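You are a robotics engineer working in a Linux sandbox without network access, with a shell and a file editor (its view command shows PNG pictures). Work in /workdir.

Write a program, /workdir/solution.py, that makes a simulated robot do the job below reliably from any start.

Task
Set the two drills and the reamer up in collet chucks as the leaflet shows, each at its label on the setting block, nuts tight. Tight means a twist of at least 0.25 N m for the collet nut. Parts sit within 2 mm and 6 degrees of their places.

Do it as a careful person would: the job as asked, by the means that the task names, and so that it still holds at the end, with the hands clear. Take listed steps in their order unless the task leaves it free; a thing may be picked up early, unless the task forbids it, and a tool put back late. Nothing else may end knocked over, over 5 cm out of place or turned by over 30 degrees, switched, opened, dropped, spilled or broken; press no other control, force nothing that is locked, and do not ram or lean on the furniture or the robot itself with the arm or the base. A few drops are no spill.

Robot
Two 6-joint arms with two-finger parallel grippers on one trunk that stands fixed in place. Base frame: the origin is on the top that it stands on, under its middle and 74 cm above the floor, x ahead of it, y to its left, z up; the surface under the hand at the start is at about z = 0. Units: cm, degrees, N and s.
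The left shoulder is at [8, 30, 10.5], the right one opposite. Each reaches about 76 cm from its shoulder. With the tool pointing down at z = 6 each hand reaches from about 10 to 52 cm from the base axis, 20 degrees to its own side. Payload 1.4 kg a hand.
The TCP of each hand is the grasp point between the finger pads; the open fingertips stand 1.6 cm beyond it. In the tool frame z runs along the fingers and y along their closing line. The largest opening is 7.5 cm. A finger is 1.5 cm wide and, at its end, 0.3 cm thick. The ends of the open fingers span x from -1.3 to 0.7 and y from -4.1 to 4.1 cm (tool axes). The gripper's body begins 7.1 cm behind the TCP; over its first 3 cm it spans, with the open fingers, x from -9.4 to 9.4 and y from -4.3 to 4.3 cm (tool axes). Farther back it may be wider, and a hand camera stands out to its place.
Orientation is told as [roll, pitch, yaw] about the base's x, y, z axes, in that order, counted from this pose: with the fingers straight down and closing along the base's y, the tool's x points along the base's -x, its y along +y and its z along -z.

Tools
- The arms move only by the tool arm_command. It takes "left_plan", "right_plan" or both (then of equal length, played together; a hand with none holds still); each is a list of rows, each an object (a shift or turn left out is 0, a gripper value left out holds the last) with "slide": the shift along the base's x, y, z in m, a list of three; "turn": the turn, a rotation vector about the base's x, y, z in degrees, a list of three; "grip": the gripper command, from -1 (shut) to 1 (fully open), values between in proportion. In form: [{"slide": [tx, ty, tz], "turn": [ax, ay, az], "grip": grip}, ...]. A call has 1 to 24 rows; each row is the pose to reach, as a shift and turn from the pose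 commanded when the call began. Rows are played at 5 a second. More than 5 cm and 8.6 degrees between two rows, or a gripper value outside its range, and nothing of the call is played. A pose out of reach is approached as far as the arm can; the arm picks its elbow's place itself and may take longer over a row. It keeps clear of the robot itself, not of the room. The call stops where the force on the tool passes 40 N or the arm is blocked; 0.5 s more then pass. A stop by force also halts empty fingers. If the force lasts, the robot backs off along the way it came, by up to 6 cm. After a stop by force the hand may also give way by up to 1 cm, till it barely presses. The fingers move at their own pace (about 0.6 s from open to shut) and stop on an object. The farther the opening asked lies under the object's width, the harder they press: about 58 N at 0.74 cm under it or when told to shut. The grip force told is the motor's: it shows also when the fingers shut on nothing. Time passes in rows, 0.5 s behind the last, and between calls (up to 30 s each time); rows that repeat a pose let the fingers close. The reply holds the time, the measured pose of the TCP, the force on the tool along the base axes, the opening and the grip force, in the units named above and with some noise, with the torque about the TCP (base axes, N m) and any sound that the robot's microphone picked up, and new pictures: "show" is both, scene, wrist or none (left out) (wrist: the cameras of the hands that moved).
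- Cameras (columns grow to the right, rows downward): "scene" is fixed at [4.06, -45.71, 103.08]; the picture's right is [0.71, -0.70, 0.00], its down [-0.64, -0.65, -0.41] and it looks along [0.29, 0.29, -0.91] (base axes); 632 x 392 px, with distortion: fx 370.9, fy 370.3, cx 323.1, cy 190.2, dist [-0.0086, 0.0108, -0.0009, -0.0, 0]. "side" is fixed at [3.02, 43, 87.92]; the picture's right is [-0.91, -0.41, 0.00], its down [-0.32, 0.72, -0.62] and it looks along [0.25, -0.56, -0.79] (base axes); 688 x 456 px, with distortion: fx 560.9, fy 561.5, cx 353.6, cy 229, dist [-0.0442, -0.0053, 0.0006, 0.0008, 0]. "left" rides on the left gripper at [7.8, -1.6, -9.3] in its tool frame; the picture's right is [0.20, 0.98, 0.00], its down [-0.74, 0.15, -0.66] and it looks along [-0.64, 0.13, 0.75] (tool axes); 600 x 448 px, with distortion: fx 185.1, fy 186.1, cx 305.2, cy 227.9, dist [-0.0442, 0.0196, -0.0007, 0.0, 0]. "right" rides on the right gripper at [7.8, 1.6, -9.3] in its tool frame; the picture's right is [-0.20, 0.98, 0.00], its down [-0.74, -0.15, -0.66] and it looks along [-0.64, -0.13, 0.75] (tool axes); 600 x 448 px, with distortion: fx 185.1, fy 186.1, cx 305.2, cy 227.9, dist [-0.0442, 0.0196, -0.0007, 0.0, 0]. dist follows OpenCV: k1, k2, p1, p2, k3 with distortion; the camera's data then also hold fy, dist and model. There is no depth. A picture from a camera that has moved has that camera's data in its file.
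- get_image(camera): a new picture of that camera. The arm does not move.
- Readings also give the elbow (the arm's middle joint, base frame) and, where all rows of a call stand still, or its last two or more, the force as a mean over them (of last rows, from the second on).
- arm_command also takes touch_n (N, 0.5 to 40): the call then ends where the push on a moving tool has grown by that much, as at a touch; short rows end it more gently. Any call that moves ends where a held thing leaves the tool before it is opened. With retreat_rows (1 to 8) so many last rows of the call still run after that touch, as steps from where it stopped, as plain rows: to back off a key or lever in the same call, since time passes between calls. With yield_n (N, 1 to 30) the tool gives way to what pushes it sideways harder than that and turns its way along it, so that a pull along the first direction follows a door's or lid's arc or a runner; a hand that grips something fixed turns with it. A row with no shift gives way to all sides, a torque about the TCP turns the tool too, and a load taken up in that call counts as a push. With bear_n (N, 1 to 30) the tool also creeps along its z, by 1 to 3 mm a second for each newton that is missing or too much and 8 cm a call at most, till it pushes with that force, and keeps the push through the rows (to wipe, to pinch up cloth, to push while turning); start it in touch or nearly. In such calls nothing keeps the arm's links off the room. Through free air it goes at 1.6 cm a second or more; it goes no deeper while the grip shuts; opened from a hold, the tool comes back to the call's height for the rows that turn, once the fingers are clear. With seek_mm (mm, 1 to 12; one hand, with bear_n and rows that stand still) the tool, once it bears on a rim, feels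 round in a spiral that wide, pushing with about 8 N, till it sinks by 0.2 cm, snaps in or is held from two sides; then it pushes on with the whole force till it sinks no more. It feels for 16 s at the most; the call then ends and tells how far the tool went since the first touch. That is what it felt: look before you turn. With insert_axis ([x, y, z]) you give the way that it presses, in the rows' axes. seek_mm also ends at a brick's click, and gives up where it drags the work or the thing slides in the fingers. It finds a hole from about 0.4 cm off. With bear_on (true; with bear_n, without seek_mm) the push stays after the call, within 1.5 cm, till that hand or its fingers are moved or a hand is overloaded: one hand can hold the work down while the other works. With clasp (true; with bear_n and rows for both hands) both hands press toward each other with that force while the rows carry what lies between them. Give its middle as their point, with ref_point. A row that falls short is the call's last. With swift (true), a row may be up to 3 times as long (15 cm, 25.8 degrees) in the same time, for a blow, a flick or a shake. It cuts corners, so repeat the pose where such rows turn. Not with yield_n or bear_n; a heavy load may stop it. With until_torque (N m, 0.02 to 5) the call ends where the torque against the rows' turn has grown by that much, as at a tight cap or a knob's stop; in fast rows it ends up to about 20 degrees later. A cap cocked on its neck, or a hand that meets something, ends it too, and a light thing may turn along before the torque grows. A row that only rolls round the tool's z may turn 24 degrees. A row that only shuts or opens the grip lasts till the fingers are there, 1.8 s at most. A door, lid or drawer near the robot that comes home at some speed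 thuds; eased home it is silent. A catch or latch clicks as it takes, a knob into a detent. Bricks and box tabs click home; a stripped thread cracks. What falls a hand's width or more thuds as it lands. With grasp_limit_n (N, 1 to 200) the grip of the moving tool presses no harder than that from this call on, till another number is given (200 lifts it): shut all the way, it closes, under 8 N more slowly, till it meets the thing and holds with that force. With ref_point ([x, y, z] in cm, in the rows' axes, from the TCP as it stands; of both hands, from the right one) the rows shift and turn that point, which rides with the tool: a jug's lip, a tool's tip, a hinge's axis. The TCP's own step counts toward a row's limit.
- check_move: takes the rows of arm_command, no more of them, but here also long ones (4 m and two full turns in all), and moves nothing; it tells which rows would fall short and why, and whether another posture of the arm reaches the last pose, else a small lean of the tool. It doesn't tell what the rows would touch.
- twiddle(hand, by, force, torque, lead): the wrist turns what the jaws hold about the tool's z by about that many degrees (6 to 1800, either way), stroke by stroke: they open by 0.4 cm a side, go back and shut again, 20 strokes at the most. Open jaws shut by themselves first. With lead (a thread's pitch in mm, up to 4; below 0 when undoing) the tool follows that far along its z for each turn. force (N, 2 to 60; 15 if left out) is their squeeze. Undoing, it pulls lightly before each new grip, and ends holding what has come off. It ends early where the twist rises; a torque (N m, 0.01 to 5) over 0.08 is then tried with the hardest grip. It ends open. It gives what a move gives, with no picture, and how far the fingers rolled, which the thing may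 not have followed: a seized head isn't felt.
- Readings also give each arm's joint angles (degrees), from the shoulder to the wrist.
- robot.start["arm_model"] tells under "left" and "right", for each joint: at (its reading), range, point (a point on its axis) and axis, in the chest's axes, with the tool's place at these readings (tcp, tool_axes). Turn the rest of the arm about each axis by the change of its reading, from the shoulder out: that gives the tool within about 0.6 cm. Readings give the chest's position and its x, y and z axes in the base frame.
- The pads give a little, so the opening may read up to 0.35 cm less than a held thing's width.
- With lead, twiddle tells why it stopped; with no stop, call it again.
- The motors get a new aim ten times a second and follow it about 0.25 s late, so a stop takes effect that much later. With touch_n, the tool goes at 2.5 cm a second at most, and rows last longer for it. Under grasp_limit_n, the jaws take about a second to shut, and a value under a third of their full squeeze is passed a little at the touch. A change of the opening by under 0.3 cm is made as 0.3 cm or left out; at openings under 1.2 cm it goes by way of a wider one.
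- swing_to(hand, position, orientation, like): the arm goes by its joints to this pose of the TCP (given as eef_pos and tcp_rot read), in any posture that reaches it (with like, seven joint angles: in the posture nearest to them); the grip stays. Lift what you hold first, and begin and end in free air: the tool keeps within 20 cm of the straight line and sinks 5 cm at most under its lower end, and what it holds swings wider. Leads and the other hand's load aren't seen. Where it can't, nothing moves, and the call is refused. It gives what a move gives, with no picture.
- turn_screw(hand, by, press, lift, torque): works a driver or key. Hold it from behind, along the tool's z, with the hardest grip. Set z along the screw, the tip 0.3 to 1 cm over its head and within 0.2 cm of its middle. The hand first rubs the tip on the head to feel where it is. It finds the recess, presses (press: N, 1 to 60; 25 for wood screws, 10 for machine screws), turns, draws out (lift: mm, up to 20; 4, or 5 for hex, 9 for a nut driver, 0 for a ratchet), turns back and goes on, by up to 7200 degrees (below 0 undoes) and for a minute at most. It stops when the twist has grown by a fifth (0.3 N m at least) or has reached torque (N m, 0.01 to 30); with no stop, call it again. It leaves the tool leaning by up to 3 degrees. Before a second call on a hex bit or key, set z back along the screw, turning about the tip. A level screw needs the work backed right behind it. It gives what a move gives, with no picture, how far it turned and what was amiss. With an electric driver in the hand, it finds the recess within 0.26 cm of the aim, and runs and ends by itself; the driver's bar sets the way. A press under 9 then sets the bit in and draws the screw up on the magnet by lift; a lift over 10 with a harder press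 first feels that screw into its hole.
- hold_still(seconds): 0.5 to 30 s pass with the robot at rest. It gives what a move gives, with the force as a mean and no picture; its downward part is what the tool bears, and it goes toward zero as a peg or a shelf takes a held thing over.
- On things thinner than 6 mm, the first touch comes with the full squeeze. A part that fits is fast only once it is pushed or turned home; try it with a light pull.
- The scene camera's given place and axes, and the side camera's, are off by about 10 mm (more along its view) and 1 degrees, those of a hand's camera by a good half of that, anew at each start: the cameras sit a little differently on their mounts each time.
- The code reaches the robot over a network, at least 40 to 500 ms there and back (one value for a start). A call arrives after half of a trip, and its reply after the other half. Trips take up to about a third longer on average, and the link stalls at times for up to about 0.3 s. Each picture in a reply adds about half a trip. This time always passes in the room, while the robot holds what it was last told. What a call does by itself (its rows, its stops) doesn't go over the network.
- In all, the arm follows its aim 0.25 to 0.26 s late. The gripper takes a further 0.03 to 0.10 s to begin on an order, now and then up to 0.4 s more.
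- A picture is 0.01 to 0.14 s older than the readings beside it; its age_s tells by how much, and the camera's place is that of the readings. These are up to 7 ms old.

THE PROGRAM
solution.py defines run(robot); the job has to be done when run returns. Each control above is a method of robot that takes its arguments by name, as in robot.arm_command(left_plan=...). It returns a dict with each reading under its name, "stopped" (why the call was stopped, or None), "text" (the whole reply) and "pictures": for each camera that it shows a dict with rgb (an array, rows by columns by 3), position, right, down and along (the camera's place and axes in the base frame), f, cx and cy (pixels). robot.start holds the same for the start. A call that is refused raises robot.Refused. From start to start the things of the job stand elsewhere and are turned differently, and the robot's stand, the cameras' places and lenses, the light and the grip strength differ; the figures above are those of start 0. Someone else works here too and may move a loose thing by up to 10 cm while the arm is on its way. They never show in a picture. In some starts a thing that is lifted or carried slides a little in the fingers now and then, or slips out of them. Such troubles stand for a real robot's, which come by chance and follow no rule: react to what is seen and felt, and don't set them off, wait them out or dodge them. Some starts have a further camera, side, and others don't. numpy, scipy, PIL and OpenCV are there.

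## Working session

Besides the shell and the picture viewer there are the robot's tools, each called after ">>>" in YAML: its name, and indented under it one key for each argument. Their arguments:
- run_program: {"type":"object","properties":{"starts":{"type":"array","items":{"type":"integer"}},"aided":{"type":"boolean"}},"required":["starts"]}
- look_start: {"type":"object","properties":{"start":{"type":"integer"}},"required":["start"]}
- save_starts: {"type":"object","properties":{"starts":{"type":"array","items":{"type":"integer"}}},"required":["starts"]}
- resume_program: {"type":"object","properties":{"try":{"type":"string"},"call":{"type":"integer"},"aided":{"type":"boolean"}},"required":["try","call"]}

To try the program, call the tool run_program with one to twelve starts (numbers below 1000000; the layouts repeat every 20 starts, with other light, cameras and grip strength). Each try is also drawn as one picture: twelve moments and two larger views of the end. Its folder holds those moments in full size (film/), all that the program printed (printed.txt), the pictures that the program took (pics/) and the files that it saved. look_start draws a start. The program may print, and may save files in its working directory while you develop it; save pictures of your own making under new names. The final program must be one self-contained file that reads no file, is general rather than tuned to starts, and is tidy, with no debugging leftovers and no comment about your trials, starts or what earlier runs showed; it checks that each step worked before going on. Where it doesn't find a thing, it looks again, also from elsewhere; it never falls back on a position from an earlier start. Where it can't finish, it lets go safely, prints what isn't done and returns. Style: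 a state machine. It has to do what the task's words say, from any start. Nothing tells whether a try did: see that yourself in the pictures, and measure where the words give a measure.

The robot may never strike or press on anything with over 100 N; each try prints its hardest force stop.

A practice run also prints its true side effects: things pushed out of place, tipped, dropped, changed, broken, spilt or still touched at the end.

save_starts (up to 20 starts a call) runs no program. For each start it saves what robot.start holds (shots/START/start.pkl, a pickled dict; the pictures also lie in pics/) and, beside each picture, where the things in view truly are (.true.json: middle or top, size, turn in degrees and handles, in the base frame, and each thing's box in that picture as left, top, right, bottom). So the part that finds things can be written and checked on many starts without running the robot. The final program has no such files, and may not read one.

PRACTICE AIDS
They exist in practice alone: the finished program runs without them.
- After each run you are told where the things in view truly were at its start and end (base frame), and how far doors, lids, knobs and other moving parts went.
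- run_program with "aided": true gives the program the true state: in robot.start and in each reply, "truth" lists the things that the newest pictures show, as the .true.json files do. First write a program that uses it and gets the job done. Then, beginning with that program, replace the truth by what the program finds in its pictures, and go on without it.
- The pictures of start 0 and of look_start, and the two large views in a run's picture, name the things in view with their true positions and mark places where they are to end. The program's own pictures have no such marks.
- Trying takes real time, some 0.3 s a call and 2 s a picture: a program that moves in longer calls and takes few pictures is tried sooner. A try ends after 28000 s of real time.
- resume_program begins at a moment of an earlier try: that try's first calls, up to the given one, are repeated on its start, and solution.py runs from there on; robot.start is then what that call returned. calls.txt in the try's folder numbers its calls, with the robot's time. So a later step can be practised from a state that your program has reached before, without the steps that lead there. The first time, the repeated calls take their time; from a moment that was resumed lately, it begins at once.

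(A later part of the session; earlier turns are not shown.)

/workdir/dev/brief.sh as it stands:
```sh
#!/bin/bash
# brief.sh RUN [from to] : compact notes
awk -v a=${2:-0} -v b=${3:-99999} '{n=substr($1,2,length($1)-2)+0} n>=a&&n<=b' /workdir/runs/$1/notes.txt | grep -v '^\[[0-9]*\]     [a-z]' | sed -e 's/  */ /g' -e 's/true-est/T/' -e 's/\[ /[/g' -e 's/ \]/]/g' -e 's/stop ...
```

View /workdir/v/o.png

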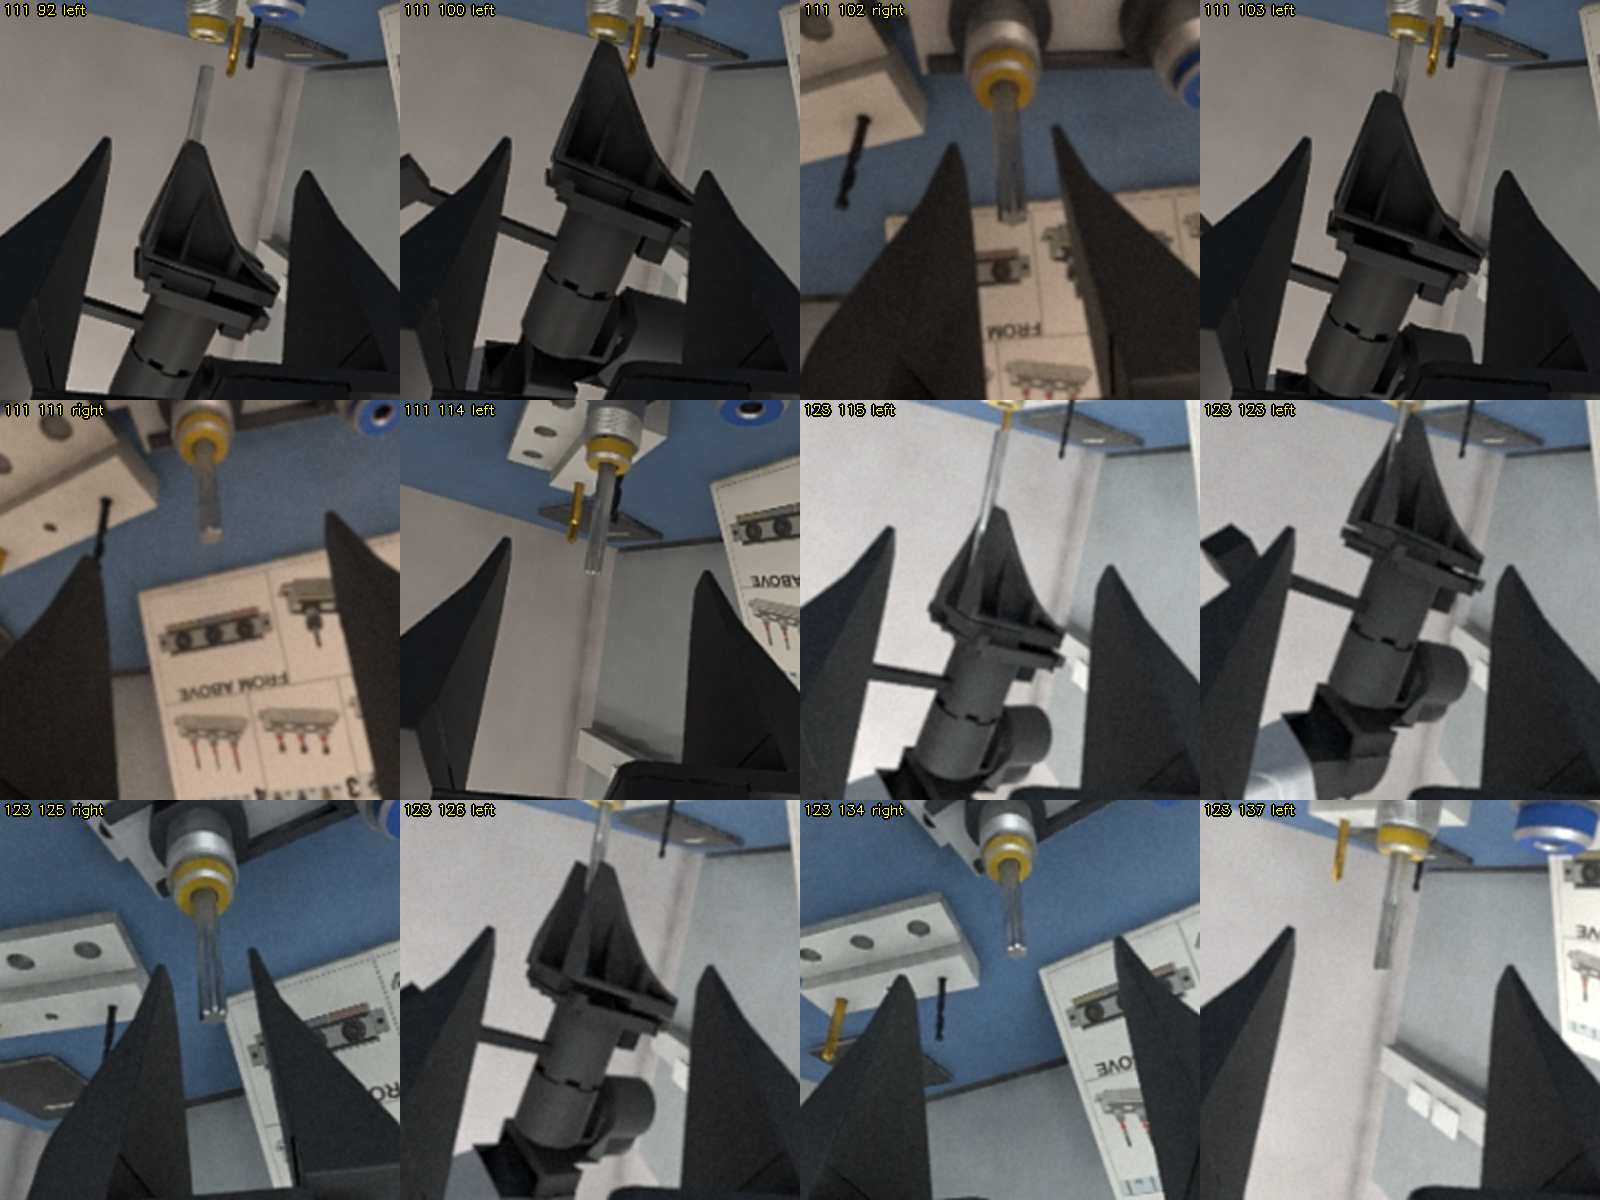

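```bash
cd /workdir && W=150 dev/brief.sh 022_start112 | grep 'small collet\|!!\|hints\|examine' | head -24; W=150 dev/brief.sh 021_start112 | grep '!!\|hints\|examine\|== SEARCH' | head -40
```

```text
[9] hints []
[11] examine [33.09 -31.6 1.13] 2 -0.1 small collet [36.69 -34.9 1.75] tilt 180
[15] examine [36.69 -34.9 1.75] 4 -0.07 small collet [38.79 -35.5 1.75] tilt 180
[33] examine [34.27 -29.02 1.13] 2 -0.14 small collet [30.67 -31.72 1.12] tilt 82
[35] examine [30.67 -31.72 1.12] 4 -0.07 small collet [28.27 -31.12 1.12] tilt 82
[35] accept small collet [29.03 -31.8 1.05] yaw 175.1 tilt 83.0 T [1.47 -26.7 0.75] yaw -47.0 tilt 0 0.0
[98] !! choose: the small collet cannot be taken as it seems to lie
[100] hints [array([32.6 , -12.8 , 5.79]), array([37.4 , -32. , 4.42]), array([52.4, -17. , 1.]), array([31.4 , -30.8 , 5.78]), array([32.6 , -21.8 , 
[102] examine [28.73 -31.81 2.18] 2 -0.27 small collet [26.93 -30.91 6.78] tilt 133
[108] examine [26.93 -30.91 6.78] 4 -0.1 small collet [29.93 -30.61 1.12] tilt 82
[110] examine [37.4 -32. 4.42] 2 -0.08 small collet [38.3 -35.3 1.75] tilt 180
[112] examine [38.3 -35.3 1.75] 4 -0.05 small collet [38.6 -35.3 1.75] tilt 180
[114] examine [32.6 -21.8 5.78] 2 -0.24 small collet [33.5 -20. 1.12] tilt 82
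[120] examine [33.5 -20. 1.12] 4 0.0 small collet [33.5 -19.1 1.12] tilt 82
[120] accept small collet [32.71 -19.93 1.11] yaw -94.3 tilt 82.6 T [-2.21 -38.57 0.69] yaw -47.0 tilt 0 0.0
[120] !! choose: the small collet cannot be taken as it seems to lie
[123] hints []
[125] examine [32.71 -19.93 5.78] 2 -0.31 small collet [30.31 -22.03 7.28] tilt 85
[128] examine [30.35 -58.55 1.85] 2 0.06 small collet [30.35 -58.55 1.75] tilt 0
[130] examine [30.35 -58.55 1.75] 4 0.18 small collet [30.35 -58.55 1.75] tilt 0
[130] accept small collet [30.27 -58.52 1.76] yaw 0.0 tilt 0.0 T [0.23 0.02 0.04] yaw -47.0 tilt 0 0.0
[130] plan right small collet [30.27 -58.52 1.76] yaw 0.0 tilt 0.0 T [0.23 0.02 0.04] yaw -47.0 tilt 0 -> 1 pitch 15 tilt 15
[131] track r small collet [30.25 -58.53 1.76] yaw 0.0 tilt 0.0 T [0.25 0.03 0.04] yaw -47.0 tilt 0 sup 0.40 len 241 off 0.4
[131] resemblance small collet 0.72
[9] hints []
[9] == SEARCH t=26
[12] examine [34.89 -30.25 1.13] 2 -0.05 small collet [31.29 -31.75 1.12] tilt 82
[14] examine [31.29 -31.75 1.12] 4 -0.15 small collet [33.99 -35.35 1.75] tilt 180
[14] == SEARCH t=62
[16] == SEARCH t=79
[20] == SEARCH t=99
[21] == SEARCH t=103
[25] == SEARCH t=123
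[26] == SEARCH t=130
[27] == SEARCH t=138
[29] == SEARCH t=149
[31] == SEARCH t=158
[33] == SEARCH t=167
[37] examine [68.9 39.7 1.85] 2 -0.14 small collet [70.4 43. 1.12] tilt 82
[39] examine [70.4 43. 1.12] 4 -0.23 small collet [68. 42.1 1.75] tilt 0
[39] == SEARCH t=195
[41] == SEARCH t=206
[44] == SEARCH t=221
[46] == SEARCH t=230
[48] examine [4.42 51.01 1.13] 2 -0.34 small collet [7.72 51.91 1.12] tilt 82
[48] == SEARCH t=239
[50] == SEARCH t=249
[53] == SEARCH t=264
[56] == SEARCH t=278
[58] == SEARCH t=288
[59] == SEARCH t=295
[61] == SEARCH t=304
[114] !! grasp: the large collet is not where it was
[120] hints [array([27.8, -46.4, 1.]), array([33.2, -12.8, 5.8]), array([53., -17., 1.]), array([37.4, -32. , 4.4]), array([33.2 , -21.8 , 5.79])]
[120] == SEARCH t=450
[122] examine [27.35 -46.1 1.85] 2 0.28 large collet [27.65 -46.1 1.75] tilt 0
[122] == SEARCH t=457
[125] examine [34.23 -32.58 1.13] 2 -0.1 small collet [33.33 -36.18 1.75] tilt 180
[128] examine [33.33 -36.18 1.75] 4 -0.14 small collet [32.73 -37.38 1.75] tilt 180
[128] == SEARCH t=490
[130] examine [37.4 -32. 4.4] 2 -0.17 small collet [34.4 -32.6 1.12] tilt 82
[132] examine [34.4 -32.6 1.12] 4 -0.08 small collet [37.7 -34.7 1.75] tilt 180
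[132] == SEARCH t=522
[134] examine [33.2 -21.8 5.79] 2 -0.23 small collet [33.8 -21.2 1.12] tilt 82
```

```bash
cd /workdir; ls; wc -l src/*
```

```text
__pycache__
dev
pics
runs
shots
solution.py
src
start0
v
   239 src/10_geometry.py
   355 src/20_shapes.py
   208 src/30_vision.py
   160 src/40_belief.py
   190 src/45_search.py
   216 src/50_cell.py
   134 src/60_paths.py
   196 src/70_chart.py
   222 src/75_scout.py
   302 src/80_plans.py
   440 src/90_job.py
  2662 total
```

```bash
cd /workdir; cat src/90_job.py
```

```text
# ---------------------------------------------------------------- the job, as a state machine

class State(Enum):
    SURVEY, SEARCH, INSPECT, CHOOSE, APPROACH, GRASP, CARRY, INSERT, RELEASE, TIGHTEN, RECOVER, FINISH = range(12)


LOOKOUTS = {'right': (-55, -5, 40), 'left': (10, -30, -65)}
THREAD_PITCH, TIGHT_TORQUE, FULL_TURN, MOST_TURN = 0.15, 0.5, 1460, 2400
MOST_LOOKS, MOST_SETBACKS = 18, 20
GRIPPING, SLIDING, SLIPPING = (0.2, 0.08, 1), (0.12, 0.5, 2), (0.5, 1.0, 8)


class Job:
    """Each state is a method that does one step, checks it, and names the next state."""

    def __init__(self, robot):
        self.robot, self.cell = robot, Cell(robot)
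        self.chart = Chart(self.cell)
        self.planner, self.scout = Planner(self.chart), Scout(self.chart)
        self.move = self.lead = self.watcher = None
        self.setbacks = self.setbacks_in_hand = 0
        self.state = State.SURVEY

    def run(self):
        while self.state:
            self.step()

    def step(self):
        try:
            self.state = getattr(self, self.state.name.lower())()
        except (Setback, self.robot.Refused, np.linalg.LinAlgError) as trouble:
            print(f'{self.state.name.lower()}: {trouble}')
            self.setbacks += 1
            self.state = State.RECOVER

    def make_way(self, arm):
        self.watcher = None
        park(arm.other)

    def miss(self, part):
        """Give up the belief about where a part is, and have it searched for near its last place."""
        self.scout = Scout(self.chart, part.centre)
        self.chart.forget(part)

    def lose(self, part, why):
        self.miss(part)
        raise Setback(f'the {part.name} {why}')

    # ------------------------------------------------------------ looking for things

    def survey(self):
        cell = self.cell
        for arm in cell.arms:
            self.scout.add(cell.picture(arm.name))
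        for arm in (cell.right, cell.left):
            for heading in LOOKOUTS[arm.name]:
                opening = 7.5 if heading == LOOKOUTS[arm.name][0] else 0
                travel(arm, facing_out(arm.side, heading, 24, 21, 12), opening, show='wrist')
                self.scout.add(cell.picture(arm.name))
            park(arm)
        self.scout.compare(cell.picture('scene'))
        return State.SEARCH

    def peer_at(self, point, distance, views):
        """Add a picture of a point to some others, taken from elsewhere."""
        vantage = self.planner.vantage(point, distance, [view.eye for view in views])
        if vantage:
            arm, tool = vantage
            self.planner.shunned.append(tool)
            self.make_way(arm)
            travel(arm, tool, 7.5, show='wrist')
            views.append(self.cell.picture(arm.name))
            self.scout.add(views[-1])

    def search(self):
        scout, chart = self.scout, self.chart
        scout.find_fixtures()
        self.lead = scout.find_parts() if chart.block else None
        if self.lead is not None and len(scout.refuted) < MOST_LOOKS:
            return State.INSPECT
        if not chart.missing or scout.looks >= MOST_LOOKS:
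            scout.conclude()
            return State.CHOOSE if chart.block else State.FINISH
        self.peer_at(scout.next_spot(), 16, [])
        return State.SEARCH

    def inspect(self):
        scout, place, views, margin = self.scout, self.lead, [], -1
        for _ in range(2):
            for _ in range(2):
                self.peer_at(place, 9, views)
            if views:
                margin, part, guess = scout.examine(place, views)
                place = guess @ part.shape.centre
            if not -0.3 < margin < 0.15:
                break
        if margin > -scout.lenience:
            scout.accept(part, guess, views)
        else:
            scout.refuted.append((self.lead, margin))
        return State.SEARCH

    # ------------------------------------------------------------ moving a part

    def choose(self):
        chart = self.chart
        self.move, self.watcher, self.setbacks_in_hand = None, None, 0
        if chart.slack_nuts:
            return State.TIGHTEN
        level = min(len(chart.stack(station)) for station in range(3))
        if level == len(STEPS):
            return State.FINISH
        kinds = [kind for kind in dict.fromkeys(STEPS[level]) if chart.seats(kind)]
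        for kind in sorted(kinds, key=lambda kind: chart.seats(kind)[0].place[1]):
            self.move = self.planner.transfer(kind)
            if self.move:
                return State.APPROACH
        self.scout = Scout(chart)
        self.setbacks += 3
        for part in chart.loose:
            if part.kind in kinds:
                self.lose(part, 'cannot be taken as it seems to lie')
        raise Setback(f'no {kinds[0].name} has been found')

    def see_part(self):
        move = self.move
        if not self.chart.recognise(self.chart.look(move.arm), move.part):
            self.lose(move.part, 'is not where it was')

    def approach(self):
        move = self.move
        self.make_way(move.arm)
        travel(move.arm, backed(move.taking(), STAND_OFF), move.hold.opening + 0.3, show='wrist')
        self.see_part()
        self.setbacks += 0.5 * move.outdated
        return State.CHOOSE if move.outdated and self.setbacks < MOST_SETBACKS else State.GRASP

    def grasp(self):
        move = self.move
        arm, part, hold = move.arm, move.part, move.hold
        arm.glide(backed(move.taking(), 2.5), opening=hold.opening, show='wrist')
        self.see_part()
        if angle(move.planned.axis, part.pose.axis) > 15:
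            raise Setback(f'the {part.name} lies otherwise than it seemed')
        for _ in range(3):
            arm.glide(move.taking(), 0.6, touch_n=10)
            if arm.pose.gap(move.taking())[0] < 0.25:
                break
        if arm.pose.gap(move.taking())[0] > 0.45:
            raise Setback(f'the hand does not get to the {part.name}')
        lift = self.planner.lift_for(part.kind, part.pose)
        arm.grip(0)
        if not hold.fits(arm.width):
            self.lose(part, 'is not between the fingers')
        held = arm.pose.inverse @ part.pose
        part.put(held.shifted(-Y * (held @ (Z * hold.height))[1]), np.zeros(6), arm.linkage)
        arm.held, part.hold = part, hold
        self.cell.kalman.loosen(part.slot, self.slide(*GRIPPING))
        retreat(arm, Z, lift, lift, show='wrist')
        self.see_load(self.see_seat())
        return State.CARRY

    def slide(self, level, down, tilt):
        """How the part may have moved between the pads: by so many cm level and down, and so many degrees."""
        part = self.move.part
        R = part.placement.R
        spread = doubt(part.shape, R, 0, (0.6, tilt + 4 * self.move.droops, 0.6), 3, Z * part.hold.height)
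        spread[:3, :3] = R.T @ np.diag((1, 0.2, 1)) @ self.move.arm.pose.R.T * (level, level, down)
        return spread

    def see_seat(self):
        """Pictures from the hand at work and from the one that looks on."""
        views = [self.chart.look(arm) for arm in (self.move.arm, self.watcher) if arm]
        for view, below in itertools.product(views, self.chart.stack(self.move.seat.station)):
            if norm(below.centre - view.eye) < 32:
                self.cell.measure(view, below, 0.45)
        return views

    def follow(self, views, least):
        """Whether all the pictures show the part where it is believed to be in the fingers."""
        return all([self.cell.measure(view, self.move.part, least) for view in views])

    def see_load(self, views):
        """Measure how the part has moved in the fingers; of a thin tool only a view from the side tells that."""
        part = self.move.part
        thin = part.shape in TOOLS
        pivots = [Pose().turned(about(part.placement.R[1], degrees), Z * part.hold.height)
                  for degrees in (range(-30, 31, 10) if self.move.droops else (0,))]
        steps = [pivot @ spin for pivot in pivots for spin in part.spins]
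        trials = ((SLIDING, 0.5), (SLIPPING, 0.45), (SLIDING, 0.3))[self.setbacks_in_hand > 0:]
        self.follow(views[:thin], 0.4)
        seen = [any(self.cell.track(view, part, self.slide(*way), least, steps) for way, least in trials)
                for view in views[thin:]]
        if seen and not any(seen):
            raise Setback(f'the {part.name} cannot be made out between the fingers')

    def watch(self):
        """Have the idle hand look on from the side."""
        move = self.move
        tool = move.seat.carrier and not self.watcher and self.planner.outpost(move)
        if tool:
            with suppress(Setback):
                travel(move.arm.other, tool, 7.5)
                self.watcher = move.arm.other
                self.cell.kalman.loosen(move.part.slot, self.slide(*SLIDING))

    def carry(self):
        giving_up = self.setbacks_in_hand > 1 + (self.move.seat.carrier is not None)
        move = self.planner.destination(self.move, giving_up)
        if not move:
            raise Setback(f'the {self.move.part.name} cannot be set down as it is held')
        self.move = move
        self.make_way(move.arm)
        travel(move.arm, move.placing(move.seat.entry + 1.5), show='wrist')
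        if move.part.shape in TOOLS or move.planned.axis[2] < 0.9:
            self.watch()
        self.see_load(self.see_seat())
        shifted = move.arm.pose.gap(move.placing(move.seat.entry + 1.5))[1] > 10
        self.setbacks_in_hand += 0.5 * shifted
        return State.CARRY if shifted and not giving_up else State.INSERT

    def lowest(self):
        """How far above its seat the part has to be let go, for the fingers to stay clear."""
        move = self.move
        room = Room(move.arm)
        return next((lift for lift in np.arange(0, move.seat.entry, 0.1)
                     if room.hand_gap(move.placing(lift), move.arm.width + 0.2) > 0.25), move.seat.entry - 1)

    def line_up(self):
        """Hover just above the seat until the pictures show the part in line with it."""
        move = self.move
        for lift in (0.8, 0.4, 0.3, 0.3, 0.3):
            move.arm.glide(move.placing(move.seat.entry + lift), 0.6, show='wrist')
            views = self.see_seat()
            if not self.follow(views, 0.5):
                self.see_load(views)
            if lift < 0.5 and move.seat.misfit(move.part)[0] < 0.1:
                break

    def depth(self):
        """By a new look: how far the part has gone into its seat; nothing if it is beside it."""
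        move = self.move
        self.follow(self.see_seat(), 0.45)
        aside, above, _ = move.seat.misfit(move.part)
        return move.seat.entry - above if aside < 0.65 else 0.0

    def deep_enough(self, depth):
        """Whether the part may be let go; all but a nut slide home from part of the way."""
        return depth > (self.move.seat.entry - self.lowest() - 0.35 if self.move.part.shape is NUT else 1.6)

    def lower(self):
        """Lower the part, with a halt where it should have entered; whether it is down."""
        move = self.move
        entry, lowest = move.seat.entry, self.lowest()
        lifts = [*np.arange(entry + 0.1, entry - 0.8, -0.2), *np.arange(entry - 1.1, lowest, -0.45)]
        lifts = [lift for lift in lifts if lift > lowest] + [lowest if lowest else -0.3]
        depth = entry - move.above
        for halt in (entry - 0.8, -1, -1, -1)[not self.watcher:]:
            goals = [move.placing(lift) for lift in lifts if halt < lift < move.above] or [move.arm.pose]
            move.arm.play(move.arm.postures(goals + goals[-1:]), touch_n=7, show='wrist')
            before, depth = depth, self.depth()
            if depth > entry - lowest - 0.35:
                return True
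            if depth < max(before, 0) + 0.25:
                break
        return self.deep_enough(depth)

    def seek(self, millimetres):
        """Feel round for the hole; whether the part went in."""
        move, arm = self.move, self.move.arm
        axis = arm.reading.R @ arm.pose.R.T @ -move.seat.pose().axis
        arm.play([arm.linkage.q] * 2, bear_n=6, seek_mm=millimetres, insert_axis=axis.tolist(), show='wrist')
        arm.aim = arm.reading
        return self.deep_enough(self.depth())

    def back_out(self):
        """Lift the part straight up until it is free, and see how the push has moved it in the fingers."""
        move = self.move
        lift = np.clip(move.seat.entry + 1 - move.above, 1, 9)
        retreat(move.arm, Z, lift, lift, show='wrist')
        self.watch()
        self.see_load(self.see_seat())

    def insert(self):
        move = self.move
        if not move.seat.carrier:
            move.arm.glide(move.placing(-0.4), 0.4, touch_n=6)
            return State.RELEASE
        for millimetres in (0, 0, 4, 0):
            self.line_up()
            if self.lower() or millimetres and self.seek(millimetres):
                return State.RELEASE
            self.back_out()
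        raise Setback(f'the {move.part.name} does not go in')

    def release(self):
        move, chart = self.move, self.chart
        arm, part, seat = move.arm, move.part, move.seat
        arm.held = None
        if seat.carrier:
            chart.settle(part, seat)
            part.station = None
        else:
            chart.admit(part, seat.settled @ Pose(R=about(Z, move.spin)))
        arm.grip(move.hold.opening)
        withdraw(arm, 3.5, show='wrist')
        if not seat.carrier:
            self.see_part()
        else:
            leeway = doubt(part.shape, part.placement.R, (0.15, 0.15, 0.5), 3)
            spins = part.spins[:None if seat.station is None else 1]
            views = [chart.look(each) for each in (self.watcher, arm) if each]
            if not all(self.cell.track(view, part, leeway, 0.35, spins) for view in views) or not chart.seated(part):
                self.lose(part, 'does not sit in its place')
        if part.station is None:
            self.setbacks += 1
            self.planner.shunned.append(arm.pose)
        else:
            self.setbacks, self.planner.shunned = 0, []
        return State.CHOOSE if self.setbacks <= MOST_SETBACKS else State.FINISH

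    # ------------------------------------------------------------ tightening

    def tighten(self):
        nut = self.chart.slack_nuts[0]
        chuck, plan = nut.carrier, self.planner.stroke(nut)
        if not plan:
            raise Setback('neither arm can turn the nut')
        arm, pitch, first, last = plan

        def tool(azimuth):
            return Pose(chuck.pose @ (Z * nut.placement.p[2])) @ NUT_HOLD.grasp(azimuth, pitch)

        def heading():
            return (first + last) / 2 + wrap(bearing(-arm.pose.R[:, 0]) - (first + last) / 2)

        def swing(end, step=7.8):
            count = int(abs(end - heading()) / step) + 1
            return arm.postures(map(tool, [*np.linspace(heading(), end, count + 1)[1:], end]))

        def turn(end, opening, step=7.8, **options):
            start = heading()
            reply = arm.play([arm.linkage.q] * 2 + swing(end, step), opening, 0.3, **options)
            if abs(arm.width - NUT_HOLD.width) > 0.25:
                raise Setback('the fingers do not have the nut')
            nut.turned += start - heading()
            sunk = THREAD_PITCH * np.clip(nut.turned, 0, FULL_TURN) / 360
            nut.placement = Pose(Z * (NUT_KIND.seat - sunk), nut.placement.R)
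            return reply['stopped']

        def screw_on():
            while not nut.tight and nut.turned < MOST_TURN:
                arm.play([arm.linkage.q] + swing(first), STROKE_OPENING, 0.3)
                squeeze, step = (0.35, 7.8) if nut.turned < FULL_TURN - 250 else (0.6, 4)
                stopped = turn(last, NUT_HOLD.width - squeeze, step, until_torque=0.3)
                while stopped and not nut.tight and heading() > last - 3:
                    turn(heading() - 3, 0)
                    nut.tight = arm.torque[2] > TIGHT_TORQUE

        def screw_off():
            nut.tight = False
            for _ in range(int((nut.turned + 90) / (first - last)) + 1):
                arm.play([arm.linkage.q] + swing(last), STROKE_OPENING, 0.3)
                turn(first, 0, until_torque=1.2)

        self.make_way(arm)
        middle = (first + last) / 2
        self.planner.shunned.append(backed(tool(middle), STROKE_STAND_OFF))
        travel(arm, backed(tool(middle), STROKE_STAND_OFF), STROKE_OPENING + 0.6, show='wrist')
        self.cell.measure(self.chart.look(arm), chuck, 0.4)
        arm.glide(tool(middle), 1.0, opening=STROKE_OPENING)
        screw_on()
        if nut.turned < FULL_TURN / 2:
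            screw_off()
            screw_on()
        arm.grip(STROKE_OPENING + 0.6)
        withdraw(arm, 3.5, show='wrist')
        if not nut.tight:
            nut.station, nut.turned = None, 0.0
            raise Setback('the nut does not take the thread')
        return State.CHOOSE

    # ------------------------------------------------------------ when something goes wrong

    def recover(self):
        move, cell = self.move, self.cell
        if self.setbacks > MOST_SETBACKS + 4:
            return State.FINISH
        if move and move.arm.held and move.hold.fits(move.arm.width):
            return self.recover_in_hand()
        self.move = None
        if move and move.arm.held:
            self.miss(move.part)
            move.arm.held = None
        elif move and move.part in self.chart.loose:
            self.planner.shunned.append(move.taking())
        if move and move.part in self.chart.missing:
            cell.take(self.robot.hold_still(seconds=2))
            self.scout.add(cell.picture(move.arm.name))
        for arm in cell.arms:
            if arm.pose.p[2] < 14 or Room(arm, alone=True).gap(arm.linkage.q, arm.width) < 1:
                arm.grip(min(arm.width + 1.2, 7.5))
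                withdraw(arm, 5)
        if self.setbacks > MOST_SETBACKS:
            return State.FINISH
        if not self.chart.missing:
            return State.CHOOSE
        for arm in cell.arms:
            park(arm)
        self.scout.compare(cell.picture('scene'))
        return State.SEARCH

    def recover_in_hand(self):
        """Lift the part clear, to try another way to a seat or to put it down."""
        move = self.move
        self.setbacks_in_hand += 1
        self.planner.shunned.append(move.placing(0))
        if self.setbacks_in_hand < 5 and Room(move.arm, alone=True).gap(move.arm.linkage.q, move.arm.width) < 0.5:
            lift = np.clip(move.seat.entry + 1 - move.above, 1, 9)
            retreat(move.arm, Z, lift, lift)
        return State.CARRY

    def finish(self):
        for station, colour in enumerate(('red', 'blue', 'yellow')):
            stack = self.chart.stack(station)
            undone = [f'no {step[station].name} is set in' for step in STEPS[len(stack):]]
            if undone or not stack[-1].tight:
                print(f'Not done at the {colour} label:', ', '.join(undone) or 'the nut is not tight')
        for arm in self.cell.arms:
            with suppress(Setback, self.robot.Refused):
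                if arm.held:
                    arm.held, height = None, (arm.held.pose @ arm.held.shape.corners)[:, 2].min()
                    arm.glide(arm.pose.shifted(-Z * height), 0.5, touch_n=6)
                    arm.grip(min(arm.width + 2, 7.5))
                    withdraw(arm, 5)
                park(arm)


def run(robot):
    Job(robot).run()
```

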